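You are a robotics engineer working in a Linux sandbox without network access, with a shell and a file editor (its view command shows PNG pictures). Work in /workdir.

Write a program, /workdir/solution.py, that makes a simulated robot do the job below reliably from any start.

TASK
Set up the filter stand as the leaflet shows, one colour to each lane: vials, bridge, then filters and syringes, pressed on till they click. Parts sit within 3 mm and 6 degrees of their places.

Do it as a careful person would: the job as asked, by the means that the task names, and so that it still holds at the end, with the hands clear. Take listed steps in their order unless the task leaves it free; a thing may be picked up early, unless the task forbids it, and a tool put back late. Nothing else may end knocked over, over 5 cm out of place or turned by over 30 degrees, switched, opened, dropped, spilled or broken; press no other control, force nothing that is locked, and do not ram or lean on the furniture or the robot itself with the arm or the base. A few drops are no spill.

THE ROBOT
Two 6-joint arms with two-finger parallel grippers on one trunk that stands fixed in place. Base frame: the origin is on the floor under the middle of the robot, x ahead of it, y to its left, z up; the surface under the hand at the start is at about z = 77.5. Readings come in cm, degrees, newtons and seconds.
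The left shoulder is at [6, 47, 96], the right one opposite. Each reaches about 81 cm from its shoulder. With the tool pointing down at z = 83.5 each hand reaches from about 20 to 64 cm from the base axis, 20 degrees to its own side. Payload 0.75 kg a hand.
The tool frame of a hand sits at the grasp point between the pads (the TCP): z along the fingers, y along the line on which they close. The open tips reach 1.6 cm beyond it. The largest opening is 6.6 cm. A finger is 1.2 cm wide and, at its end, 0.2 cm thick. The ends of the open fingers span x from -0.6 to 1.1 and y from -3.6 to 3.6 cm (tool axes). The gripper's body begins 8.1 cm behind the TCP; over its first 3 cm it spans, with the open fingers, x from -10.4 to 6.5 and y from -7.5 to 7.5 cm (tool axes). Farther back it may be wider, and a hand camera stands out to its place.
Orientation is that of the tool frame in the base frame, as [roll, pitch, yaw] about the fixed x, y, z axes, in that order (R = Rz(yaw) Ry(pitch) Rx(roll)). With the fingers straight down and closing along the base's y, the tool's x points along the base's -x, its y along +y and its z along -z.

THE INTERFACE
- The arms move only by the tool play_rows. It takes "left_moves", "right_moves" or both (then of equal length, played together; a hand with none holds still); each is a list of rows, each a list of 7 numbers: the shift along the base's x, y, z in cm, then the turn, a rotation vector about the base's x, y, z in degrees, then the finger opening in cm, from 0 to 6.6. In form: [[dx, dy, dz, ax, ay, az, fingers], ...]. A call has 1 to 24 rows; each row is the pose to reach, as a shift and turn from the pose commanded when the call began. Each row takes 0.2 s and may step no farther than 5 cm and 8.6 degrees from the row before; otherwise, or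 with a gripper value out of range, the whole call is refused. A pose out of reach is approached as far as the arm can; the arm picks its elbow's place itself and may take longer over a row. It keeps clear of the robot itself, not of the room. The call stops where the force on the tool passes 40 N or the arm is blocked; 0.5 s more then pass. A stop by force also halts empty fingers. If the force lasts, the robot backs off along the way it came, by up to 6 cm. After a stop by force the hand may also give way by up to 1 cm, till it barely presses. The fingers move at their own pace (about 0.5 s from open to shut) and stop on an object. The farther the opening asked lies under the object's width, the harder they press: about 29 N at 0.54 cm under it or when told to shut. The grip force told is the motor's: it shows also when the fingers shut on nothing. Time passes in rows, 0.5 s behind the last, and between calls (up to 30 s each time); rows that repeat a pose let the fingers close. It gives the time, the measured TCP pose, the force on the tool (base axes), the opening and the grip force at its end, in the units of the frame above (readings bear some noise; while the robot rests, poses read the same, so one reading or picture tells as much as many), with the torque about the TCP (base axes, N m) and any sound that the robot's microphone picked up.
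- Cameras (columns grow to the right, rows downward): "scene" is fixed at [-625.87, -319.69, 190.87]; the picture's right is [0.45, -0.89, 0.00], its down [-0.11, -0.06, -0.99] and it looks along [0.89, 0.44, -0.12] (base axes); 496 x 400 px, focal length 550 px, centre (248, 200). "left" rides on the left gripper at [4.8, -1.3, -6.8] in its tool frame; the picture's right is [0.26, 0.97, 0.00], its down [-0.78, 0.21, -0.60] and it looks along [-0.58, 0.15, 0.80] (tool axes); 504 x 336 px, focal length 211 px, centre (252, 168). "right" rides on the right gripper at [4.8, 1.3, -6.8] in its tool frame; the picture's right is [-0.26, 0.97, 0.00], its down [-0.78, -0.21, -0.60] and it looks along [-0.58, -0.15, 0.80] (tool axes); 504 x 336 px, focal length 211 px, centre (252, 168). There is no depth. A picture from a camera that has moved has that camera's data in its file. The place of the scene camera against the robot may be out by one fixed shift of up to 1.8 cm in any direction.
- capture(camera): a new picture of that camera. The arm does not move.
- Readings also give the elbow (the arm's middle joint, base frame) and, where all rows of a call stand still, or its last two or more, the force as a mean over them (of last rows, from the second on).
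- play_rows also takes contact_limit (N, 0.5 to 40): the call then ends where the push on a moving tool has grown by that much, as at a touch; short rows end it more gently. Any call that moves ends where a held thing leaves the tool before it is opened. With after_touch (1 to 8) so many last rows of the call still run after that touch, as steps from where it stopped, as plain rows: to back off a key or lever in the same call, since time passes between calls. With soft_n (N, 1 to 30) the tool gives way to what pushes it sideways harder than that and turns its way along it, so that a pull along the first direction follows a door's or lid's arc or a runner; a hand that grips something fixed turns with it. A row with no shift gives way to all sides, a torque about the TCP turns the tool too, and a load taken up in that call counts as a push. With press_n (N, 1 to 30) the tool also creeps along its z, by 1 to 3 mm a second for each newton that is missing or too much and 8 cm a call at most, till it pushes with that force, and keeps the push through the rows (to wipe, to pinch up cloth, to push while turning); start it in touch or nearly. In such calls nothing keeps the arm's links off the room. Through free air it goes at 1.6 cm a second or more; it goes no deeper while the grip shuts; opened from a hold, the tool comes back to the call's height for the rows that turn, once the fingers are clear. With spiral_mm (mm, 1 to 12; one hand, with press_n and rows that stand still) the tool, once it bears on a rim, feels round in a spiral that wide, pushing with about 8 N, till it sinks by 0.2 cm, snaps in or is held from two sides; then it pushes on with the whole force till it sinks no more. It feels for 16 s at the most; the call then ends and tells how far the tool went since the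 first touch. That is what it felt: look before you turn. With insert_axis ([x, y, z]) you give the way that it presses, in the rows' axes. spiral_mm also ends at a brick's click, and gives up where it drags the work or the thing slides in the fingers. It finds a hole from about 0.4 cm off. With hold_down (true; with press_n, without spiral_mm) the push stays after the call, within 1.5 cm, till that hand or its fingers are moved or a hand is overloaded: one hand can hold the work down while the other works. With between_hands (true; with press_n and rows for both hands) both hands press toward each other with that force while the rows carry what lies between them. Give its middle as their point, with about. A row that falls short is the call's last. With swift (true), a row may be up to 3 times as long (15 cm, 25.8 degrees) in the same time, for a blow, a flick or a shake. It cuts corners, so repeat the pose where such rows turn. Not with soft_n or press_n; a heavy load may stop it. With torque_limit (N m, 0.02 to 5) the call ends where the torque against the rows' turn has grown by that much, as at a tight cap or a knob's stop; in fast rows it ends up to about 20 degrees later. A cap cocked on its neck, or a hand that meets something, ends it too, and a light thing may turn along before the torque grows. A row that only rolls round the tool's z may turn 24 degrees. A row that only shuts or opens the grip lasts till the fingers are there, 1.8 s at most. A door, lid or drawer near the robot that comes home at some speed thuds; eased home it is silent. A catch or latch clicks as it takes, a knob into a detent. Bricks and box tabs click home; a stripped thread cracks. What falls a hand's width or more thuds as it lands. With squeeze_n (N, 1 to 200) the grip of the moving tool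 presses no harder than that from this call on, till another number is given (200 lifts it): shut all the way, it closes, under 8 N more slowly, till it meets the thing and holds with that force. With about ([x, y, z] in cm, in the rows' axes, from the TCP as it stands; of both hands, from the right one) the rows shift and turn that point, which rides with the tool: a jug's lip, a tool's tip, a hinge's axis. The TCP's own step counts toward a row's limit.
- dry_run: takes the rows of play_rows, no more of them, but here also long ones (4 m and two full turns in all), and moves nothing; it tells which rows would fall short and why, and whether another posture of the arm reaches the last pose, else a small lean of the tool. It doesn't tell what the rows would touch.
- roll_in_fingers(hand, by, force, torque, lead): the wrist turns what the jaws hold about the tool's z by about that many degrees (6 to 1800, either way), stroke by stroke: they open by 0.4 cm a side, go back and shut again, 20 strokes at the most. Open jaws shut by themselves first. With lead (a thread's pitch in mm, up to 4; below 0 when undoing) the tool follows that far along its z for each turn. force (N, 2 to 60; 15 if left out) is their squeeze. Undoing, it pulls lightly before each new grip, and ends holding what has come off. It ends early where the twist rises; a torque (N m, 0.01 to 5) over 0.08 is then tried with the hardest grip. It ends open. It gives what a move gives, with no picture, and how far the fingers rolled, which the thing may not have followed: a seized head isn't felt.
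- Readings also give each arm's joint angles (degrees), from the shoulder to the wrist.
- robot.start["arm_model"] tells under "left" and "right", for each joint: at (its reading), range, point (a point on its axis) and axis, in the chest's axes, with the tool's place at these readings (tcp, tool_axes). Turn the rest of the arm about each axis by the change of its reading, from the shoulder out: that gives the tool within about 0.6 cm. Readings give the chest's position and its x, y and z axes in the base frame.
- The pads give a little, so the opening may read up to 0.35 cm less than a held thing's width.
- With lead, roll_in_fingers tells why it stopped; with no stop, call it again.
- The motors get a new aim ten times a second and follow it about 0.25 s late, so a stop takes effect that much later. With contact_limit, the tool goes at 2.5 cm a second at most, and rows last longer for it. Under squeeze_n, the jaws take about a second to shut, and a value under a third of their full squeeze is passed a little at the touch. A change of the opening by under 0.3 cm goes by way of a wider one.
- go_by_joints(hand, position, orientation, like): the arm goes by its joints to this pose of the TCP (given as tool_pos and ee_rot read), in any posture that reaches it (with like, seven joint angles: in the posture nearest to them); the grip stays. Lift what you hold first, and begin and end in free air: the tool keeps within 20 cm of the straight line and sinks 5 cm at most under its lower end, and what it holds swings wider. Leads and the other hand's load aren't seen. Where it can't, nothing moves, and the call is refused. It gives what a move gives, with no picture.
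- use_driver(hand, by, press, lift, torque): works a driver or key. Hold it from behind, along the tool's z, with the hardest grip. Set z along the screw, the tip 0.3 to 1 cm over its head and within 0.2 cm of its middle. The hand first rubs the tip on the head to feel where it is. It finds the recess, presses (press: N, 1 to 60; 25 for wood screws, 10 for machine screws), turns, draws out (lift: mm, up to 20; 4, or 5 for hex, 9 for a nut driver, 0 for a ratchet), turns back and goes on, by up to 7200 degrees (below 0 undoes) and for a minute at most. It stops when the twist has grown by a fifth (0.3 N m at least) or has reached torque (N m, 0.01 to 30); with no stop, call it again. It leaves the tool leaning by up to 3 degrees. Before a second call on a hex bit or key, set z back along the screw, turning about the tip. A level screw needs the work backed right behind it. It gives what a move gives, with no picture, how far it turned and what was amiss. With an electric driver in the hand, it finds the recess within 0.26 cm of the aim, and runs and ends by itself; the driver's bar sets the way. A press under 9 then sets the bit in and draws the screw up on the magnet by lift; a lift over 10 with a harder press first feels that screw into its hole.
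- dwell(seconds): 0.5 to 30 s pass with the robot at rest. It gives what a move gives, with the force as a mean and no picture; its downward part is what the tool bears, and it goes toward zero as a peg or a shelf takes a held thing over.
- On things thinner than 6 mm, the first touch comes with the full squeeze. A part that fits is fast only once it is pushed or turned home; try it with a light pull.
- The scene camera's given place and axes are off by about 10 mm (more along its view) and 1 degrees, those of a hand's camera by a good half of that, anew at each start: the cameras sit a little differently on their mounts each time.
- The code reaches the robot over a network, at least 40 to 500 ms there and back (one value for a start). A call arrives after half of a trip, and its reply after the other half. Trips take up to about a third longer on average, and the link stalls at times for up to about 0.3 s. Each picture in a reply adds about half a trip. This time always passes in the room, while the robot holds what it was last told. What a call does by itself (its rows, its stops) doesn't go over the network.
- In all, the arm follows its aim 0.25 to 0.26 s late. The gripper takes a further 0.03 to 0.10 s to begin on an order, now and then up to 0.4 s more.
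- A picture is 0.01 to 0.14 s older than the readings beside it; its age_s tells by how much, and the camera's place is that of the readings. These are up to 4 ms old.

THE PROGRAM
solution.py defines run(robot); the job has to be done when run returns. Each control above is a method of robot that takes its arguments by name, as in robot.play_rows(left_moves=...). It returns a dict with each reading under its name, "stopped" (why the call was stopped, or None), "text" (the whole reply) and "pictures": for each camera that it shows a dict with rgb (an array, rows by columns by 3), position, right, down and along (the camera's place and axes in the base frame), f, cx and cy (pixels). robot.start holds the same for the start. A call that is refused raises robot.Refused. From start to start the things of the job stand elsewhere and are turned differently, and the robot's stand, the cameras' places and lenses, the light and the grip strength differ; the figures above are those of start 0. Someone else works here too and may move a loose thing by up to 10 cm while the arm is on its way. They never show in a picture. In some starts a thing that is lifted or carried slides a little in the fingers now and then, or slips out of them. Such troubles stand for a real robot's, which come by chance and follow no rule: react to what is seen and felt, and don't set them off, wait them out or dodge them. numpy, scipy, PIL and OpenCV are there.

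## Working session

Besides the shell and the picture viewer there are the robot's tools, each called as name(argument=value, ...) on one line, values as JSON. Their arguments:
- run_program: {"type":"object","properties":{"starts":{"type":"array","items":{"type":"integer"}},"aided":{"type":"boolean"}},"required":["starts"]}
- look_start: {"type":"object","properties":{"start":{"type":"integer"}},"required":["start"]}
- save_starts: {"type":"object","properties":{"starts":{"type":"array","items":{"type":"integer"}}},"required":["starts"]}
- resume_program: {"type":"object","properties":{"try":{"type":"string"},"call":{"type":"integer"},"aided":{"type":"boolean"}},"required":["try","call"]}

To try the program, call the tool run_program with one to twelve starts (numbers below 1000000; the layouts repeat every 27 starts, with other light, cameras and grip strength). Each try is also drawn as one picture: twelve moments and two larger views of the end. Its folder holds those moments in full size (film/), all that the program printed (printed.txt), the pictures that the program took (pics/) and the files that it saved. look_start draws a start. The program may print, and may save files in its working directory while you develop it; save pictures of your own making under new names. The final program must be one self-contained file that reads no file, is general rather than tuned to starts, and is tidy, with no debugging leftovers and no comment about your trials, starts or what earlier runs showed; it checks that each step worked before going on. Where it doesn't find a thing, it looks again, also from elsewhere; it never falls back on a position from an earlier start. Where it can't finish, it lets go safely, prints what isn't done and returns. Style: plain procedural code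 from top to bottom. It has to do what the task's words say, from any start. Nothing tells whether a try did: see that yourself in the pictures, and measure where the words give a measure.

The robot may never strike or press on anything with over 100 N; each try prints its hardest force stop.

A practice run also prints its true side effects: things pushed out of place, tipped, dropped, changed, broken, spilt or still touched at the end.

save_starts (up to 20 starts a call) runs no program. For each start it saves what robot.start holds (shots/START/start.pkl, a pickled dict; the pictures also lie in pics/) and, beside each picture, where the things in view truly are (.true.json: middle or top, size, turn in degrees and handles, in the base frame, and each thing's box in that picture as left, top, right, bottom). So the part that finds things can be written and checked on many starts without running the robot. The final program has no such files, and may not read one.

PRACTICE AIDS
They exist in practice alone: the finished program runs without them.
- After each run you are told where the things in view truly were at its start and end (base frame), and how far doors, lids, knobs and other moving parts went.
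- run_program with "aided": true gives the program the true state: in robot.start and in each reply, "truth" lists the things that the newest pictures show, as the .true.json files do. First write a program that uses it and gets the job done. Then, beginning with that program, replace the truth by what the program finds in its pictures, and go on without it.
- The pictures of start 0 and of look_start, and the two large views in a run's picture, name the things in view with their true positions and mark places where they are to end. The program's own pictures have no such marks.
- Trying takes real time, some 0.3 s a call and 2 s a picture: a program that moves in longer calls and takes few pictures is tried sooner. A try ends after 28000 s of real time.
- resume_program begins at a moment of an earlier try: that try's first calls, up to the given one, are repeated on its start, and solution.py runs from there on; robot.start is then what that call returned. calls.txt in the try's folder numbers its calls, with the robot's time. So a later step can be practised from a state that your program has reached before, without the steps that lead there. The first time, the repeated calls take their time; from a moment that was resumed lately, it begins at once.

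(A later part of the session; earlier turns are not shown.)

```bash
cd /workdir && wc -l src/*.py dev/*.py && cat src/a_kin.py src/b_shape.py
```

```text
   113 src/a_kin.py
   183 src/b_shape.py
   108 src/c_fit.py
   141 src/d_move.py
   357 src/e_world.py
   215 src/f_plan.py
   267 src/g_job.py
   116 dev/ba.py
    87 dev/base.py
    30 dev/c1.py
    57 dev/dims.py
    13 dev/e1.py
    30 dev/e2.py
    31 dev/e3.py
    67 dev/ffit.py
    17 dev/hue.py
    37 dev/kfit.py
    37 dev/kin.py
    19 dev/layouts.py
    22 dev/lib.py
    11 dev/logs.py
    18 dev/mont.py
    10 dev/ov.py
    16 dev/s1.py
     9 dev/show.py
    12 dev/stiff.py
    27 dev/t1.py
    15 dev/t2.py
    19 dev/t3.py
    20 dev/t4.py
    28 dev/t5.py
    21 dev/t6.py
    19 dev/t7.py
    29 dev/t8.py
    11 dev/t9.py
    21 dev/v_base.py
    14 dev/wrap.py
    17 dev/x1.py
    27 dev/x2.py
    17 dev/x3.py
    24 dev/x4.py
    23 dev/x5.py
    11 dev/x6.py
    16 dev/x7.py
    25 dev/x8.py
    19 dev/x9.py
   109 dev/x_base.py
    50 dev/x_vis.py
     6 dev/z1.py
    45 dev/z2.py
    53 dev/z3.py
  2689 total
import re

import numpy as np
import cv2
from scipy.spatial import ConvexHull
from scipy.spatial.transform import Rotation as Rot

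SIDE = {'left': 1.0, 'right': -1.0}
UPPER, CRANK, FORE, HAND = 30.0, 5.955, 30.0, 19.975
LONG = float(np.hypot(UPPER, CRANK))
LIMITS = np.array([[-170, 170], [-100, 68], [8, 172], [-168, 168], [-100, 121], [-168, 168]])
TABLE = 77.5
UP = np.array([0.0, 0.0, 1.0])
EYE = np.eye(3)


def rz(a):
    c, s = np.cos(np.radians(a)), np.sin(np.radians(a))
    return np.array([[c, -s, 0], [s, c, 0], [0, 0, 1.0]])


def ry(a):
    c, s = np.cos(np.radians(a)), np.sin(np.radians(a))
    return np.array([[c, 0, s], [0, 1.0, 0], [-s, 0, c]])


def turn(v):
    return cv2.Rodrigues(np.radians(np.asarray(v, float)))[0]


def unturn(R):
    return Rot.from_matrix(R).as_rotvec(degrees=True)


def wrap(a):
    return (a + 180) % 360 - 180


def norm(v):
    return float(np.linalg.norm(v))


def bearing(v):
    return float(np.degrees(np.arctan2(v[1], v[0])))


def shoulder(h):
    return np.array([6.0, 47 * SIDE[h], 96.0])


def tool_rot(az, tilt):
    """Fingers leaning by tilt from straight down toward the bearing az, closing level."""
    return rz(az) @ ry(-tilt) @ np.diag([-1.0, 1.0, -1.0])


def chain(h, q):
    """TCP, tool axes, and the points and axes of the six joints."""
    s = -SIDE[h]
    R0 = rz(s * q[0])
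    R1 = R0 @ ry(q[1])
    R2 = R1 @ ry(q[2])
    R3 = R2 @ rz(s * q[3])
    R = R3 @ ry(q[4]) @ rz(s * q[5])
    base = shoulder(h)
    elbow = base + R1 @ [CRANK, 0, UPPER]
    wrist = elbow + FORE * R2[:, 2]
    points = np.array([base, base, elbow, wrist, wrist, wrist])
    axes = np.array([s * UP, R0[:, 1], R0[:, 1], s * R2[:, 2], R3[:, 1], s * R[:, 2]])
    return wrist + HAND * R[:, 2], R, points, axes


def jacobian(h, q):
    """Shift (cm) and turn (degrees) of the tool for a degree of each joint."""
    p, R, points, axes = chain(h, q)
    return np.vstack([np.radians(np.cross(axes, p - points)).T, axes.T])


def joints(h, p, R):
    s = -SIDE[h]
    w = p - R[:, 2] * HAND - shoulder(h)
    az = bearing(w)
    bend = np.arccos(np.clip((w @ w - LONG ** 2 - FORE ** 2) / (2 * LONG * FORE), -1, 1))
    crank = np.degrees(np.arctan2(CRANK, UPPER))
    q1 = np.degrees(np.arctan2(np.hypot(w[0], w[1]), w[2])
                    - np.arctan2(FORE * np.sin(bend), LONG + FORE * np.cos(bend))) - crank
    q2 = np.degrees(bend) + crank
    M = (rz(az) @ ry(q1 + q2)).T @ R
    a, c = bearing(M[:, 2]), bearing([-M[2, 0], M[2, 1]])
    b = np.degrees(np.arccos(np.clip(M[2, 2], -1, 1)))
    return np.array([s * az, q1, q2, s * a, b, s * c])


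def loads(h, q):
    """How much of the arm's weight bears on each joint."""
    p, R, points, axes = chain(h, q)
    arm = p - 12 * R[:, 2] - points
    return (axes[:, 1] * arm[:, 0] - axes[:, 0] * arm[:, 1]) / [1, 50, 30, 8, 8, 8]


def true_pose(h, q, cal):
    """Where the jaws really are at the joint readings q: offsets, sag, base shift, jaw offset."""
    p, R = chain(h, q + cal[:6] + cal[6:12] * loads(h, q))[:2]
    return p + cal[12:15] + R @ cal[15:18], R @ turn(cal[18:21])


def aim(h, p, R, cal):
    """The joint readings at which the jaws really are at p, R."""
    a, A = p, R
    for _ in range(4):
        q = joints(h, a, A)
        b, B = true_pose(h, q, cal)
        a, A = a + p - b, R @ B.T @ A
    return joints(h, a, A)


# ---------------------------------------------------------------- shapes of the things

COLOURS = ['red', 'yellow', 'green', 'blue']
BRIGHT, DARK = 4, 5
CHANNELS = np.array([[1, -.5, -.5], [.5, .5, -1], [-.5, 1, -.5], [-.6, -.4, 1],
                     [1 / 3, 1 / 3, 1 / 3], [-1 / 3, -1 / 3, -1 / 3]], np.float32)
D = dict(pitch=5.0, slot=5.2, pin=11.3, plate=1.9, sa=12.83, sb=4.82, well=1.49, pw=1.6, py0=-4.3, py1=-2.1,
         deck=2.82, ba=12.61, bb=1.61, bw=1.6, bh=1.4, eye=.43, port=3.6,
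         vr=1.42, v0=1.33, v1=4.52, fr=1.645, f0=1.0, f1=1.9, ff=.09, fz=1.9, fw=1.05, f2=2.8,
         sr=.875, s0=4.874, s1=8.455, rod=.54, s2=9.3, s3=11.877, thumb=.928, s4=12.11,
         pr=.764, p0=3.694, br=.852, b0=.986, tr=.213, t0=.07, ka=10.62, kb=3.22, fb=2.0, yb=4.8)
LANES = (np.arange(4) - 1.5) * D['pitch']
SLOTS = (np.arange(4) - 1.5) * D['slot']


def hull(points):
    """A convex solid: its planes, middle, radius and points."""
    points = np.array(points, float)
    middle = (points.min(0) + points.max(0)) / 2
    planes = np.unique(ConvexHull(points).equations.round(6), axis=0)
    return planes, middle, np.linalg.norm(points - middle, axis=1).max(), points


def span(a, b):
    return np.linspace(a, b, 2 + int(norm(np.subtract(b, a))))


def hexahedron(corners):
    corners = np.array(corners, float)
    wires = [span(corners[i], corners[i + k]) for k in (1, 2, 4) for i in range(8) if not i & k]
    return (*hull(corners)[:3], np.concatenate(wires))


def box(a, b, z0, z1, x=0.0, y=0.0):
    return hexahedron([[x + i * a, y + j * b, z] for i in (-1, 1) for j in (-1, 1) for z in (z0, z1)])


def rod(r, z0, z1, x=0.0):
    return hull([[x + r * np.cos(a), r * np.sin(a), z] for a in np.arange(16) * np.pi / 8 for z in span(z0, z1)])


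def cloud(solids):
    points = np.concatenate([solid[3] for solid in solids])
    return points[np.unique(np.round(points / .7), axis=0, return_index=True)[1]]


SOLIDS = {
    'stand': [box(12.85, 4.85, 0, 1.88)] + [rod(r, 1.9, z, x) for x in (-11.3, 11.3) for r, z in ((.75, 7.2), (.4, 10.1))],
    'bridge': [box(12.6, 1.6, 2.0, 2.82)] + [box(1.3, 1.6, 0, 2.0, x) for x in (-11.3, 11.3)] + [rod(.5, 2.8, 3.6, x) for x in LANES],
    'vial': [rod(1.4, 1.4, 4.5), rod(1.4, 0, 5.7)],
    'filter': [rod(1.57, 1.15, 1.9), rod(.5, 1.8, 2.8), rod(.2, 0, 1.0)],
    'syringe': [rod(.84, 4.9, 8.4), rod(.44, 8.2, 12.0), rod(.8, 12.0, 12.1), rod(.7, 1.2, 3.7), rod(1.3, 8.8, 9.05),
                rod(.84, 1.1, 4.9), rod(.2, 0, 1.0)],
    'filter block': [box(10.6, 3.2, 0, 2.0)],
    'syringe block': [box(10.6, 3.2, 0, 4.8)],
    'monitor': [box(18.3, 2.8, 4.5, 36.3, 0, 2.3), box(10, 9.5, 0, 2.5, 0, 4.5)],
}
CLOUDS = {kind: cloud(solids) for kind, solids in SOLIDS.items()}


def side(a, b, n, inward, channel):
    """Edge samples: points, tangents, the way into the feature, and the colour channel it shows in."""
    a, b = np.array(a, float), np.array(b, float)
    t = .12 + .76 * (np.arange(n) + .5) / n
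    return a + t[:, None] * (b - a), np.tile((b - a) / norm(b - a), (n, 1)), np.tile(np.array(inward, float), (n, 1)), np.full(n, channel)


def frame(x0, x1, y0, y1, z, channel, n=6, m=6):
    return [side([x0, y0, z], [x1, y0, z], n, [0, 1, 0], channel), side([x0, y1, z], [x1, y1, z], n, [0, -1, 0], channel),
            side([x0, y0, z], [x0, y1, z], m, [1, 0, 0], channel), side([x1, y0, z], [x1, y1, z], m, [-1, 0, 0], channel)]


def ring(x, z, r, n, channel, way=1):
    a = np.arange(n) * 2 * np.pi / n
    u = np.c_[np.cos(a), np.sin(a), 0 * a]
    return [x, 0, z] + r * u, np.cross(UP, u), -way * u, np.full(n, channel)


def drum(r, z0, z1, channel, eye, n=40, m=8, ends=(0, 1), capped=True):
    """The outline of an upright cylinder, or of a mere sleeve, as seen from eye."""
    out = []
    for end in ends:
        z = (z0, z1)[end]
        P, T, I, K = ring(0, z, r, n, channel)
        wall = ((P - eye) * I).sum(1) > 0
        cap = capped and (eye[2] > z if end else eye[2] < z)
        I = I if cap else np.tile(UP * (-1 if end else 1), (n, 1))
        out.append([v[wall != cap] for v in (P, T, I, K)])
    d = np.hypot(eye[0], eye[1])
    for s in (-1, 1) if d > 1.05 * r else ():
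        a = np.arctan2(eye[1], eye[0]) + s * np.arccos(r / d)
        u = np.array([np.cos(a), np.sin(a), 0])
        out.append(side(r * u + z0 * UP, r * u + z1 * UP, m, -u, channel))
    return out


def rounded(parts, fillet, eye):
    """An outline grown by the radius of its rounded edges."""
    P, T, I, K = (np.concatenate(v) for v in zip(*parts))
    n = np.cross(T, P - eye)
    n *= -np.sign((n * I).sum(1))[:, None] / np.linalg.norm(n, axis=1, keepdims=True)
    return [(P + fillet * n, T, -n, K)]


def slab(a, b, z, eye):
    """The outline of a white block on the dark table."""
    out = []
    for u, v in (([a, 0, 0], [0, b, 0]), ([-a, 0, 0], [0, b, 0]), ([0, b, 0], [a, 0, 0]), ([0, -b, 0], [a, 0, 0])):
        u, v = np.array(u), np.array(v)
        near = (eye - u) @ u > 0
        lift = 0 if near else z
        out.append(side(u - v + lift * UP, u + v + lift * UP, int(2.5 * norm(v)), UP if near else -u / norm(u), BRIGHT))
    return out


def outline(kind, colour, eye):
    if kind == 'stand':
        parts = frame(-D['sa'], D['sa'], -D['sb'], D['sb'], D['plate'], BRIGHT, 24, 10)
        for k, x in enumerate(LANES):
            parts += frame(x - D['pw'], x + D['pw'], D['py0'], D['py1'], D['plate'] + .04, k)
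            parts.append(ring(x, D['plate'], D['well'], 20, DARK))
    elif kind == 'bridge':
        parts = frame(-D['ba'], D['ba'], -D['bb'], D['bb'], D['deck'], BRIGHT, 24, 4)
        parts += [ring(x, D['deck'], D['eye'], 12, DARK) for x in (-D['pin'], D['pin'])]
        for k, x in enumerate(LANES):
            parts += frame(x - D['bw'], x + D['bw'], -D['bh'], D['bh'], D['deck'] + .02, k)
    elif kind == 'vial':
        parts = drum(D['vr'], D['v0'], D['v1'], colour, eye, 48, 12, capped=False)
    elif kind == 'filter':
        parts = rounded(drum(D['fr'] - D['ff'], D['f0'] + D['ff'], D['f1'] - D['ff'], colour, eye, 56, 3), D['ff'], eye)
        if eye[2] > D['f1'] + .15 * np.hypot(eye[0], eye[1]):
            parts.append(ring(0, D['fz'], D['fw'], 24, colour, -1))
    elif kind == 'syringe':
        parts = drum(D['sr'], D['s0'], D['s1'], colour, eye, 24, 14, (0, 1) if eye[2] < D['s1'] else (0,), False)
        parts += drum(D['rod'], D['s2'], D['s3'], colour, eye, 0, 10, ())
        parts += drum(D['thumb'], D['s3'], D['s4'], colour, eye, 28, 1)
        parts += drum(D['pr'], D['p0'], 4.5, DARK, eye, 20, 0, (0,), False)
        parts += drum(D['br'], D['b0'], 4.5, BRIGHT, eye, 24, 12, (0,), False)
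        parts += drum(D['tr'], D['t0'], .7, BRIGHT, eye, 10, 3, (0,), False)
    else:
        parts = slab(D['ka'], D['kb'], D['fb'] if kind == 'filter block' else D['yb'], eye)
    return [np.concatenate(v) for v in zip(*parts)]


def finger_corners(opening, s, back):
    """Inner and outer corners of one finger, so far behind its end, in the jaw frame."""
    y = opening / 2
    return np.array([[x, s * (y + w), 1.51 - back] for x in (-.249 - .357 * back, .74 + .202 * back)
                     for w in (.007 + .099 * back, .192 + .436 * back)])


def fingers(opening, length):
    return [hexahedron(np.r_[finger_corners(opening, s, 0), finger_corners(opening, s, length)]) for s in (-1, 1)]


def finger_outline(opening):
    parts = []
    for s in (-1, 1):
        tip, mid, far = (finger_corners(opening, s, back) for back in (0, 4.2, 5.5))
        if opening > 2.5:
            parts += [side(tip[0], far[0], 24, [.3, s, 0], DARK), side(tip[0], tip[2], 8, [0, s, -1], DARK)]
        parts.append(side(tip[3], mid[3], 24, [-1, 0, -.2], DARK))
    return [np.concatenate(v) for v in zip(*parts)]


def hidden(eye, points, solids, slack):
    """Which points lie behind one of the solids, these grown by slack."""
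    out = np.zeros(len(points), bool)
    rays = points - eye
    length = (rays ** 2).sum(1)
    for planes, middle, radius, _ in solids:
        t = np.clip(rays @ (middle - eye) / length, 0, 1)
        near = np.flatnonzero(((eye + t[:, None] * rays - middle) ** 2).sum(1) < (radius + max(slack, 0)) ** 2)
        if len(near):
            gap = planes[:, :3] @ eye + planes[:, 3] - slack
            rate = rays[near] @ planes[:, :3].T
            t = -gap / np.where(abs(rate) < 1e-9, 1e-9, rate)
            enter = np.where(rate <= -1e-9, t, 0).max(1)
            leave = np.where(rate > -1e-9, t, 1).min(1)
            out[near] |= np.maximum(enter, 0) < np.minimum(leave, 1 - .25 / np.sqrt(length[near]))
    return out
```

```bash
cd /workdir && cat src/c_fit.py src/d_move.py
```

```text
# ---------------------------------------------------------------- fitting shapes to pictures

EDGE_BIAS = .15


def project(Y, lens):
    return Y[:, :2] / np.maximum(Y[:, 2:], .3) * lens[0] + lens[1:]


def in_picture(u, depth, margin=4):
    return (depth > 1) & (u[:, 0] > margin) & (u[:, 0] < 503 - margin) & (u[:, 1] > margin) & (u[:, 1] < 335 - margin)


def edge_normals(edges, t, R, lens):
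    P, T, I = (v @ R.T for v in edges[:3])
    P = P + t
    u = project(P, lens)
    along, inward = project(P + .01 * T, lens) - u, project(P + .01 * I, lens) - u
    n = np.c_[along[:, 1], -along[:, 0]]
    n /= np.linalg.norm(n, axis=1, keepdims=True) + 1e-12
    return P, u, n * -np.sign((n * inward).sum(1))[:, None]


def peak(values, weights):
    """Where each row has its weighted maximum, between the samples, and how high that is."""
    j = np.argmax((values * weights)[:, 1:-1], 1) + 1
    k = np.arange(len(j))
    a, b, c = values[k, j - 1], values[k, j], values[k, j + 1]
    return j + np.clip(.5 * (a - c) / np.minimum(a - 2 * b + c, -1e-6), -1, 1), np.where((b >= a) & (b >= c), b, 0)


def edge_offsets(img, u, n, channel, width):
    """How far out along each normal the feature's edge lies (px), by its colour and by its light, and its strength."""
    s = np.arange(-width - 3, width + 3.01, .5)
    at = (u[:, None] + n[:, None] * s[None, :, None]).astype(np.float32)
    across = np.c_[-n[:, 1], n[:, 0]].astype(np.float32)
    profile = sum(cv2.remap(img, at[..., 0] + k * across[:, :1], at[..., 1] + k * across[:, 1:], cv2.INTER_CUBIC,
                            borderMode=cv2.BORDER_REPLICATE) for k in (-.7, 0, .7)) / 3
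    coded, linear = (v[:, :-4] + 2 * v[:, 1:-3] - 2 * v[:, 3:-1] - v[:, 4:] for v in (profile / 4, profile ** 2))
    s = s[2:-2]
    drop = np.einsum('nsk,nk->ns', coded, CHANNELS[channel])
    j, strength = peak(drop, np.exp(-.5 * (s / (width + .5)) ** 2) * (abs(s) <= width + .01))
    near = abs(np.arange(len(s)) - j[:, None]) <= 2.5
    step = (linear * near[..., None]).sum(1)
    exact, height = peak(np.einsum('nsk,nk->ns', linear, step), near)
    return s[0] + .5 * j, s[0] + .5 * np.where(height > 0, exact, j), strength


def pose_gap(a, b):
    """The shift (cm) and turn (degrees) from pose a to pose b, in a's axes."""
    return np.r_[(b[0] - a[0]) @ a[1], np.degrees(cv2.Rodrigues(a[1].T @ b[1])[0].ravel())]


def nudge(a, d):
    return a[0] + a[1] @ d[:3], a[1] @ turn(d[3:])


def compose(a, b):
    return a[0] + a[1] @ b[0], a[1] @ b[1]


def invert(a):
    return -a[0] @ a[1], a[1].T


def carry(b):
    """How a nudge of a pose shows in the pose b that rides on it."""
    A = np.zeros((6, 6))
    A[:3, :3] = A[3:, 3:] = b[1].T
    A[:3, 3:] = b[1].T @ np.radians(np.cross(EYE, b[0]).T)
    return A


def edge_slopes(edges, rel, lens):
    """Where edge samples show, their outward normals, and how far a nudge of the pose moves them out (px)."""
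    P, u, n = edge_normals(edges, *rel, lens)
    z = np.maximum(P[:, 2:], .3)
    g = (np.c_[n, -(n * P[:, :2]).sum(1, keepdims=True) / z] * lens[0] / z) @ rel[1]
    return u, n, np.c_[g, np.radians(np.cross(edges[0], g))], in_picture(u, P[:, 2])


def fit(pic, edges_at, rel, cov, width, prior=None):
    """Moves the pose rel (thing in camera) till the edges lie on the picture's. Gives None if too little shows."""
    prior = rel if prior is None else prior
    firm = np.linalg.inv(cov)
    widths = np.r_[np.geomspace(width, 1.5, int(2.5 + 2.5 * np.log(width))), 1.5]
    for step, width in enumerate(widths):
        if step in (0, len(widths) // 2):
            edges = edges_at(rel)
            if len(edges[0]) < 12:
                return None
        u, n, J, seen = edge_slopes(edges, rel, pic['lens'])
        rough, off, strength = edge_offsets(pic['img'], u, n, edges[3], width)
        w = (seen & (strength > 4)) / (1 + (off / (.3 * width)) ** 2) ** 2 / max(.45, .3 * width) ** 2
        J = np.c_[J, edges[3][:, None] == np.arange(6)]
        A, b = J.T @ (J * w[:, None]), J.T @ (w * off)
        bias = A[:6, 6:] / (np.diag(A)[6:] + EDGE_BIAS ** -2)
        info, pull = A[:6, :6] - bias @ A[6:, :6], b[:6] - bias @ b[6:]
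        last = rel
        rel = nudge(rel, np.linalg.solve(info + firm, pull - firm @ pose_gap(prior, rel)))
    if seen.sum() < 12:
        return None
    good = seen & (strength > 4) & (abs(rough) < max(1, .05 * pic['lens'][0] / norm(rel[0])))
    tinted = seen & (edges[3] < BRIGHT)
    return dict(rel=rel, at=last, info=info, pull=pull, count=int(good.sum()), share=good.sum() / seen.sum(),
                tinted=int(tinted.sum()), match=good[tinted if tinted.sum() > 8 else seen].mean())


# ---------------------------------------------------------------- driving the arms

ROBOT = {}
ARMS = {'left': {}, 'right': {}}
SOUNDS = []


def read_pose(reply, h):
    return np.array(reply[h + '_tool_pos'], float), Rot.from_euler('xyz', reply[h + '_ee_rot'], degrees=True).as_matrix()


def note(reply):
    for h, arm in ARMS.items():
        arm.update(q=joints(h, *read_pose(reply, h)), opening=reply[h + '_opening'])
    SOUNDS.extend(re.findall('snap|click|pop|thud', str(reply.get('heard'))))


def jaw(h):
    return true_pose(h, ARMS[h]['q'], ARMS[h]['cal'])


def friction(h, q):
    """How far each joint sags from its command, and the half width of the band in which it sticks."""
    p, R, points, axes = chain(h, q)
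    reach = norm((p - 12 * R[:, 2] - points[0])[:2]) - 33
    low = np.array([-.2, -.1 + .02 * reach, 0, -.1, -.15, -.1])
    high = np.array([.2, 1.4 + .06 * reach, .85, .1, .25, .1])
    return (low + high) / 2, (high - low) / 2


def between(h, a, b, shift, angle):
    """Joint steps from a to b, none of which moves the tool by more than shift or angle."""
    n = max(1, int(np.ceil(abs(b - a).max() / 12)))
    while True:
        path = [a + (b - a) * k / n for k in range(n + 1)]
        poses = [chain(h, q)[:2] for q in path]
        gaps = np.array([pose_gap(u, v) for u, v in zip(poses, poses[1:])])
        worst = max(np.linalg.norm(gaps[:, :3], axis=1).max() / shift, np.linalg.norm(gaps[:, 3:], axis=1).max() / angle)
        if worst <= 1:
            return path[1:]
        n = max(n + 1, int(n * worst))


def play(h, commands):
    """Plays joint commands as rows. Gives False if the arm was stopped on its way."""
    arm = ARMS[h]
    path = [q for a, b in zip([arm['command']] + commands, commands) for q in between(h, a, b, 4.8, 8.3)]
    for i in range(0, len(path), 24):
        p0, R0 = chain(h, arm['command'])[:2]
        poses = [chain(h, q)[:2] for q in path[i:i + 24]]
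        rows = [[float(v) for v in (*(p - p0), *unturn(R @ R0.T), arm['grip'])] for p, R in poses]
        reply = ROBOT['it'].play_rows(**{h + '_moves': rows})
        note(reply)
        arm['command'] = path[i:i + 24][-1]
        if reply['stopped'] or 'out of reach' in reply['text'] or norm(read_pose(reply, h)[0] - poses[-1][0]) > 9:
            arm.update(command=arm['q'].copy(), lead=np.zeros(6), exact=False)
            return False
    return True


def follow(h, path):
    """Takes the arm through these joint readings, commanding ahead by sag and friction."""
    arm = ARMS[h]
    commands = []
    for last, q in zip([arm['q']] + path, path):
        arm['lead'] = np.clip(arm['lead'] + (q - last) / .06, -1, 1)
        sag, band = friction(h, q)
        commands.append(q - sag + arm['lead'] * band)
    return play(h, commands + commands[-1:])


def straight(h, start, goal, step):
    """Joint readings along the straight line between two poses of the jaws."""
    gap = pose_gap(start, goal)
    n = int(np.ceil(max(norm(gap[:3]) / step, norm(gap[3:]) / 5, .1)))
    return [aim(h, *nudge(start, gap * k / n), ARMS[h]['cal']) for k in range(1, n + 1)]


def glide(h, goal, step=1.5):
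    return follow(h, straight(h, jaw(h), goal, step))


def synchronise(h):
    """Makes the commanded pose known again, which it isn't at the start or after a stop."""
    arm = ARMS[h]
    q = arm['q'] - friction(h, arm['q'])[0]
    p, R = chain(h, q)[:2]
    try:
        reply = ROBOT['it'].go_by_joints(hand=h, position=p.tolist(), like=np.insert(q, 2, 0).tolist(),
                                         orientation=Rot.from_matrix(R).as_euler('xyz', degrees=True).tolist())
    except ROBOT['it'].Refused:
        return
    note(reply)
    arm.update(command=q, lead=np.zeros(6), exact=not reply['stopped'])


def inch(h, dq, rows=2):
    """A small step of single joints from the last command; the others rest amid their friction."""
    arm = ARMS[h]
    lead = np.where(abs(dq) > .02, np.sign(dq), 0)
    start = arm['command'] + (lead - arm['lead']) * friction(h, arm['q'])[1] * .85
    arm['lead'] = lead
    return play(h, [start + dq * k / rows for k in range(1, rows + 1)] + [start + dq])


def levers(h, point):
    """How far a point that rides with the tool goes for a degree of each joint."""
    p, R, points, axes = chain(h, ARMS[h]['q'])
    return np.radians(np.cross(axes, point - points)).T


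def centre(h, offset, spot, tolerance):
    """Brings a point given in the jaw frame over a spot, where the shoulder alone will lower it."""
    for _ in range(6):
        p, R = jaw(h)
        point = p + R @ offset
        J = levers(h, point)
        miss = spot - point
        miss = miss[:2] - J[:2, 1] * miss[2] / J[2, 1]
        if norm(miss) < tolerance:
            return True
        A = J[:2, [0, 2]] - np.outer(J[:2, 1], J[2, [0, 2]]) / J[2, 1]
        dq = np.linalg.solve(A.T @ A + .004 * np.eye(2), A.T @ miss)
        if not inch(h, np.array([dq[0], 0, np.clip(dq[1], -.4, .4), 0, 0, 0]), 1):
            break
    return False


def sink(h, depth):
    """Lowers the tool by the shoulder alone, which pushes straight down and not aside."""
    dq = depth / -levers(h, jaw(h)[0])[2, 1]
    return inch(h, np.array([0, dq, 0, 0, 0, 0]), int(np.ceil(depth / .2)))


def set_grip(h, opening):
    ARMS[h]['grip'] = opening
    inch(h, np.zeros(6), 3)
    if opening > 0 and abs(ARMS[h]['opening'] - opening) > .3:
        inch(h, np.zeros(6), 3)
```

```bash
cd /workdir && cat src/e_world.py
```

```text
# ---------------------------------------------------------------- what is known of arms and things

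PARTS = [colour + ' ' + kind for kind in ('vial', 'filter', 'syringe') for colour in COLOURS]
NAMES = ['stand', 'bridge'] + PARTS + ['filter block', 'syringe block', 'monitor']
SIZE = 2 * 27 + 6 * len(NAMES)
ORIGIN = np.zeros(3), EYE
CAL_SIGMA = np.r_[[2.5] * 6, .01, .7, .7, .5, .5, .2, .6, .6, .4, [.06] * 3, [.15] * 3]
SHAPE_SIGMA = np.array([.012, .012, .012, .06, .06, .06])
THINGS = {}
COV = np.zeros((SIZE, SIZE))


def reset_belief(states, sigma):
    COV[states] = COV[:, states] = 0
    COV[states, states] = np.diag(np.square(sigma))


def put(name, on, pose, sigma):
    """Takes a thing to be at this pose on the table (None), on another thing or in a hand."""
    THINGS[name].update(on=on, pose=pose)
    reset_belief(THINGS[name]['states'], sigma)


def known(kinds=None):
    return [name for name, thing in THINGS.items() if thing['pose'] is not None and (kinds is None or thing['kind'] in kinds)]


def where(name):
    if name is None:
        return ORIGIN
    if name in ARMS:
        return jaw(name)
    return compose(where(THINGS[name]['on']), THINGS[name]['pose'])


def root(name):
    """The hand that carries a thing, or else the thing at the bottom of its stack."""
    return name if name in ARMS or THINGS[name]['on'] is None else root(THINGS[name]['on'])


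def slope(name, q=None):
    """How the pose of a thing, or of a hand at the readings q, depends on all that is estimated."""
    H = np.zeros((6, SIZE))
    if name in ARMS:
        arm = ARMS[name]
        q = arm['q'] if q is None else q
        back = np.kron(np.eye(2), true_pose(name, q, arm['cal'])[1].T)
        J = back @ jacobian(name, q + arm['cal'][:6])
        H[:, arm['states']] = np.c_[J, J * loads(name, q), back[:, :3], np.eye(6)]
    elif name is not None:
        H = carry(THINGS[name]['pose']) @ slope(THINGS[name]['on'])
        H[:, THINGS[name]['states']] = np.eye(6)
    return H


def camera(pic):
    arm = ARMS[pic['hand']]
    return compose(true_pose(pic['hand'], pic['q'], arm['cal']), arm['camera'])


def camera_slope(pic):
    arm = ARMS[pic['hand']]
    H = carry(arm['camera']) @ slope(pic['hand'], pic['q'])
    H[:, arm['camera states']] = np.eye(6)
    return H


def relation(pic, name):
    rel = compose(invert(camera(pic)), where(name))
    return rel, slope(name) - carry(rel) @ camera_slope(pic)


def age(pic):
    """The part of the jaws' offset that no model explains fades as the posture changes."""
    arm = ARMS[pic['hand']]
    keep = np.exp(-.02 - norm(pic['q'] - arm['last seen']) / 50)
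    states = slice(arm['states'].stop - 6, arm['states'].stop)
    arm['cal'][15:] *= keep
    COV[states] *= keep
    COV[:, states] *= keep
    COV[states, states] += np.diag((1 - keep ** 2) * CAL_SIGMA[15:] ** 2)
    arm['last seen'] = pic['q']


def weigh(pic, name, found):
    """The Kalman step that a fit asks for: its change of the state and of the covariance, and how surprising it is."""
    rel, H = relation(pic, name)
    PH = COV @ H.T
    gap = pose_gap(rel, found['at'])
    if THINGS[name]['colour'] is not None:
        gap[5] = 0
    doubt = SHAPE_SIGMA + np.radians(norm(gap[3:])) * np.repeat([norm(gap[:3]), norm(gap[3:])], 3)
    damping = np.eye(6) + found['info'] @ (H @ PH + np.diag(doubt ** 2))
    force = np.linalg.solve(damping, found['pull'] + found['info'] @ gap)
    return PH @ force, PH @ np.linalg.solve(damping, found['info']) @ PH.T, force @ H @ PH @ force


def absorb(step, shrink):
    for arm in ARMS.values():
        arm['cal'] += step[arm['states']]
        arm['camera'] = nudge(arm['camera'], step[arm['camera states']])
    for name in known():
        THINGS[name]['pose'] = nudge(THINGS[name]['pose'], step[THINGS[name]['states']])
    COV[:] -= (shrink + shrink.T) / 2


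# ---------------------------------------------------------------- finding things in pictures

HUES = [(3, 18), (47, 20), (131, 35), (219, 25)]
REST = {'stand': 0, 'bridge': 0, 'vial': 0, 'filter': 1.0, 'syringe': .8}
TINT = {'vial': (D['v0'], D['vr'], 9), 'filter': (D['f0'], D['fr'], 4.5), 'syringe': (D['s0'], D['sr'], 8)}
PATCH = {'stand': (-3.2, 1.94), 'bridge': (0, 2.84)}
OPAQUE = {'vial': 1, 'syringe': 4}


def shot_pose(shot):
    axes = np.array([shot['right'], shot['down'], shot['along']]).T
    return np.array(shot['position'], float), Rot.from_matrix(axes).as_matrix()


def picture(h, shot):
    img = np.asarray(shot['rgb'], np.float32)
    lens = np.array([shot['f'], shot['cx'] - .5, shot['cy'] - .5])
    hue, saturation, value = cv2.split(cv2.cvtColor(cv2.GaussianBlur(img, (0, 0), .7) / 255, cv2.COLOR_RGB2HSV))
    blobs = []
    for colour, (middle, width) in enumerate(HUES):
        mask = (abs(wrap(hue - middle)) < width) & (saturation > .36) & (saturation * value > .09)
        n, labels, stats = cv2.connectedComponentsWithStats(mask.astype(np.uint8))[:3]
        for k in np.flatnonzero(stats[1:, 4] > 12) + 1:
            pixels = np.argwhere(labels == k)[:, ::-1]
            blobs.append((colour, np.c_[(pixels - lens[1:]) / lens[0], np.ones(len(pixels))]))
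    screen = np.where((abs(hue - 232) < 28) & (saturation > .12) & (value < .45), 1, np.where(value < .2, 0, -1))
    q = joints(h, *compose(shot_pose(shot), invert(ARMS[h]['mount'])))
    return dict(hand=h, img=img, lens=lens, blobs=blobs, screen=screen.astype(np.int8), fingers=fingers(ARMS[h]['opening'], 7.5), q=q)


def find_fingers(h, pics):
    """Learns how the camera sits on the hand from the open fingers in its pictures."""
    arm = ARMS[h]
    mean = dict(pics[0], img=np.mean([pic['img'] for pic in pics], 0))
    grey = cv2.GaussianBlur(np.log(mean['img'].mean(2) + 10), (0, 0), 1)
    edges, rel = finger_outline(arm['opening']), invert(arm['mount'])
    P, u, n = edge_normals(edges, *rel, mean['lens'])
    across = np.arange(-1.8, 1.85, .12)
    shifts = np.array([[x, y, z] for z in np.arange(-2.7, 2.8, .3) for x in across for y in across])
    u = project((P + shifts[:, None]).reshape(-1, 3), mean['lens']).reshape(len(shifts), -1, 2)
    outside, inside = (cv2.remap(grey, (u + k * n).astype(np.float32), None, cv2.INTER_LINEAR, borderMode=cv2.BORDER_REPLICATE)
                       for k in (3, -3))
    shift = shifts[np.clip(outside - inside, -.5, .5).mean(1).argmax()]
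    cov = carry(rel) @ np.diag([.3, .3, .8, .36, .36, .36]) @ carry(rel).T
    found = fit(mean, lambda _: edges, (rel[0] + shift, rel[1]), cov, 8, rel)
    if found and found['share'] > .4:
        rel, cov = found['rel'], np.linalg.inv(found['info'] + np.linalg.inv(cov))
    arm['camera'] = invert(rel)
    arm['camera cov'] = carry(arm['camera']) @ cov @ carry(arm['camera']).T + np.diag([.02 ** 2] * 3 + [.05 ** 2] * 3)


def viewer(pic, name):
    """A function that gives the edges of a thing which nothing hides, at any pose in this picture."""
    thing, back = THINGS[name], invert(camera(pic))
    kind = thing['kind']
    others = [(compose(back, where(other)), SOLIDS[THINGS[other]['kind']]) for other in known() if other != name]

    def edges_at(rel):
        eye = invert(rel)[0]
        edges = outline(kind, thing['colour'], eye)
        P = edges[0] @ rel[1].T + rel[0]
        keep = in_picture(project(P, pic['lens']), P[:, 2])
        if kind == 'syringe' and thing['on'] not in ARMS:
            keep &= edges[3] < BRIGHT
        keep[keep] = ~hidden(eye, edges[0][keep], SOLIDS[kind][:OPAQUE.get(kind)], -.06)
        for pose, solids in [(invert(ARMS[pic['hand']]['camera']), pic['fingers'])] + others:
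            if keep.any():
                keep[keep] = ~hidden(-pose[0] @ pose[1], (P[keep] - pose[0]) @ pose[1], solids, .06)
        return [v[keep] for v in edges]
    return edges_at


def guesses(pic, name):
    """Poses at which a thing would explain coloured spots of the picture."""
    thing, (eye, axes) = THINGS[name], camera(pic)
    kind, out, spots = thing['kind'], [], []
    for colour, rays in pic['blobs']:
        rays = rays @ axes.T
        if kind in PATCH:
            ray, z, radius, area = rays.mean(0), TABLE + PATCH[kind][1], 0, 5.5
        elif colour == thing['colour']:
            ray = rays[np.argmin(rays[:, 2] / np.linalg.norm(rays, axis=1))]
            z, radius, area = TABLE + REST[kind] + TINT[kind][0], *TINT[kind][1:]
        else:
            continue
        depth = (z - eye[2]) / min(ray[2], -1e-3)
        spot = eye + depth * ray + radius * np.r_[ray[:2], 0] / norm(ray[:2])
        if 15 < spot[0] < 85 and abs(spot[1]) < 85 and .15 < len(rays) * (depth / pic['lens'][0]) ** 2 / norm(ray) / area < 2.5:
            spots.append((colour, spot))
    if kind not in PATCH:
        return [(np.r_[spot[:2], TABLE + REST[kind]], EYE) for colour, spot in spots]
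    for (i, a), (j, b) in sorted(((a, b) for a in spots for b in spots if a[0] < b[0]), key=lambda v: v[0][0] - v[1][0]):
        scale = (LANES[j] - LANES[i]) / max(norm(b - a), .1)
        R = rz(bearing(b - a))
        p = eye + ((a + b) / 2 - eye) * (scale if j - i > 1 else 1) - R @ [(LANES[i] + LANES[j]) / 2, *PATCH[kind]]
        if .75 < scale < 1.3 and all(norm(p - other[0]) > 4 or norm(R - other[1]) > .3 for other in out):
            out.append((p, R))
    return out


def convincing(found, match=.48):
    return found is not None and found['match'] > match and found['share'] > .35 and found['count'] >= 16


def looseness(name):
    """How far a thing that merely stands somewhere may be from where it is thought to be."""
    kind = THINGS[name]['kind']
    if kind in TINT:
        return np.array([5, 5, .3 if kind == 'vial' else .05, .7, .7, .01])
    return np.array([5, 5, .03, .1, .1, 20])


def candidates(pic, name, near=None):
    """All good fits of a thing to the picture, if need be only within near cm of its last place."""
    view, H, edges_at, out = camera(pic), camera_slope(pic), viewer(pic, name), []
    for pose in guesses(pic, name):
        rel = compose(invert(view), pose)
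        cov = carry(rel) @ H @ COV @ H.T @ carry(rel).T
        if near is not None and norm((pose[0] - where(name)[0])[:2]) > near + 3 * np.sqrt(cov[0, 0] + cov[1, 1]):
            continue
        level = compose(invert(view), (np.r_[pose[0][:2], TABLE + REST[THINGS[name]['kind']]], pose[1]))
        width = np.clip(pic['lens'][0] / norm(rel[0]) * (1.5 if THINGS[name]['kind'] in PATCH else .7), 3.5, 14)
        found = fit(pic, edges_at, rel, cov + np.diag(looseness(name) ** 2), width, level)
        if convincing(found, .55) and found['tinted'] >= 40:
            found.update(pose=compose(view, found['rel']), score=found['count'] * found['match'] ** 4)
            out.append(found)
    return out


def track(pic, name):
    """Refines the belief by a thing that shows where it is expected. Gives None if it can't show there at all."""
    rel, H = relation(pic, name)
    cov = H @ COV @ H.T + np.diag(SHAPE_SIGMA ** 2)
    edges_at = viewer(pic, name)
    edges = edges_at(rel)
    if len(edges[0]) < 24:
        return None
    J = edge_slopes(edges, rel, pic['lens'])[2]
    blur = np.sqrt(np.einsum('ni,ij,nj->n', J, cov, J).max())
    found = fit(pic, edges_at, rel, cov, np.clip(2.5 * blur + 1.5, 3, pic['lens'][0] / norm(rel[0]) + 3))
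    if convincing(found):
        step, shrink, surprise = weigh(pic, name, found)
        if surprise < 30:
            absorb(step, shrink)
            explain(pic, edges, found['rel'])
            return True
    return False


def explain(pic, edges, rel):
    """Takes the coloured spots that belong to a thing out of those that are still to be explained."""
    P = edges[0] @ rel[1].T + rel[0]
    for colour in range(4):
        u = (P[:, :2] / P[:, 2:])[edges[3] == colour].astype(np.float32)
        if len(u) > 2:
            rim = cv2.convexHull(u)
            pic['blobs'] = [(k, rays) for k, rays in pic['blobs']
                            if k != colour or cv2.pointPolygonTest(rim, rays[:, :2].mean(0).tolist(), False) < 0]


def refind(pic, name, near):
    """Looks for a standing thing round its last place, and takes it as moved only if nothing else explains it."""
    found = max(candidates(pic, name, near), key=lambda f: f['score'], default=None)
    if found is None:
        return False
    if weigh(pic, name, found)[2] > 30 or (THINGS[name]['colour'] is None and abs(pose_gap(where(name), found['pose'])[5]) > 20):
        put(name, None, upright(found['pose'], name), looseness(name))
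    absorb(*weigh(pic, name, found)[:2])
    return True


def upright(pose, name):
    return np.r_[pose[0][:2], TABLE + REST[THINGS[name]['kind']]], rz(bearing(pose[1][:, 0]))


def discover(name, pics):
    """Places a thing where most pictures agree on it."""
    found = [(f, pic) for pic in pics for f in candidates(pic, name)]
    support = [sum(g['score'] for g, _ in found if norm(g['pose'][0] - f['pose'][0]) < 3) + f['score'] for f, _ in found]
    if found:
        best, pic = found[int(np.argmax(support))]
        put(name, None, upright(best['pose'], name), looseness(name))
        age(pic)
        absorb(*weigh(pic, name, best)[:2])
    return bool(found)


def place_block(kind):
    """The block lies under the row of parts that stand in it."""
    spots = np.array([where(name)[0] for name in known([kind])])
    if len(spots) > 1:
        along = np.linalg.svd(spots[:, :2] - spots[:, :2].mean(0))[2][0]
        offsets = spots[:, :2] @ along
        middle = spots[:, :2].mean(0) + along * ((offsets.min() + offsets.max()) / 2 - offsets.mean())
        put(kind + ' block', None, (np.r_[middle, TABLE], rz(bearing(along))), [.3, .3, .03, .1, .1, 2])


def place_monitor(pics):
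    """Lays the monitor's screen, and the frame round it, over the dark blue in the pictures."""
    pics = [pic for pic in pics if (pic['screen'] > 0).sum() > 2500]
    rim = [(x, z) for x in (-1, 1) for z in (-1, -.4, .4, 1)] + [(x, z) for x in (-.5, 0, .5) for z in (-1, 1)]
    points = np.array([[x * (15 + e), 0, 20.5 + z * (12.5 + e)] for e in (-4, -.8, 1.2) for x, z in rim])
    signs = np.repeat([1, 1, -1], len(rim))
    best, score = np.array([55.0, 0, -90]), 0
    for counts, steps in (((8, 30, 4), (3, 3, 15)), ((5, 5, 4), (1, 1, 4)), ((3, 3, 3), (.4, .4, 1))):
        grid = best + np.stack(np.meshgrid(*(np.arange(-n, n + 1) * d for n, d in zip(counts, steps))), -1).reshape(-1, 3)
        c, s = np.cos(np.radians(grid[:, 2:])), np.sin(np.radians(grid[:, 2:]))
        P = np.stack([grid[:, :1] + c * points[:, 0], grid[:, 1:2] + s * points[:, 0], TABLE + 0 * c + points[:, 2]], -1)
        scores = np.zeros(len(grid))
        for pic in pics:
            eye, axes = camera(pic)
            Y = (P.reshape(-1, 3) - eye) @ axes
            u = project(Y, pic['lens'])
            column, row = np.clip(u, 0, [503, 335]).astype(int).T
            scores += (in_picture(u, Y[:, 2]) * (pic['screen'][row, column] + .25)).reshape(len(grid), -1) @ signs
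        best, score = grid[scores.argmax()], scores.max()
    if score > 30:
        put('monitor', None, (np.r_[best[:2], TABLE], rz(best[2])), np.zeros(6))


def study(pics):
    """Finds the things in a round of pictures, and with them the errors of the arms."""
    for name in ['stand', 'bridge'] + PARTS:
        if THINGS[name]['pose'] is not None or discover(name, pics):
            for pic in sorted(pics, key=lambda pic: norm(relation(pic, name)[0][0])):
                age(pic)
                if track(pic, name) is False:
                    found = max(candidates(pic, name, 1), key=lambda f: f['score'], default=None)
                    if found and weigh(pic, name, found)[2] < 30:
                        absorb(*weigh(pic, name, found)[:2])


def begin_belief():
    for arm in ARMS.values():
        reset_belief(arm['states'], CAL_SIGMA)
        reset_belief(arm['camera states'], np.zeros(6))
        COV[arm['camera states'], arm['camera states']] = arm['camera cov']


def begin(start):
    note(start)
    for k, (h, arm) in enumerate(ARMS.items()):
        mount = compose(invert(read_pose(start, h)), shot_pose(start['pictures'][h]))
        arm.update({'command': arm['q'].copy(), 'lead': np.zeros(6), 'exact': False, 'grip': 6.6, 'cal': np.zeros(21),
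                    'mount': mount, 'camera': mount, 'last seen': arm['q'],
                    'states': slice(27 * k, 27 * k + 21), 'camera states': slice(27 * k + 21, 27 * k + 27)})
    for k, name in enumerate(NAMES):
        colour, kind = (COLOURS.index(name.split()[0]), name.split()[1]) if name in PARTS else (None, name)
        THINGS[name] = dict(kind=kind, colour=colour, pose=None, on=None, states=slice(54 + 6 * k, 60 + 6 * k))
```

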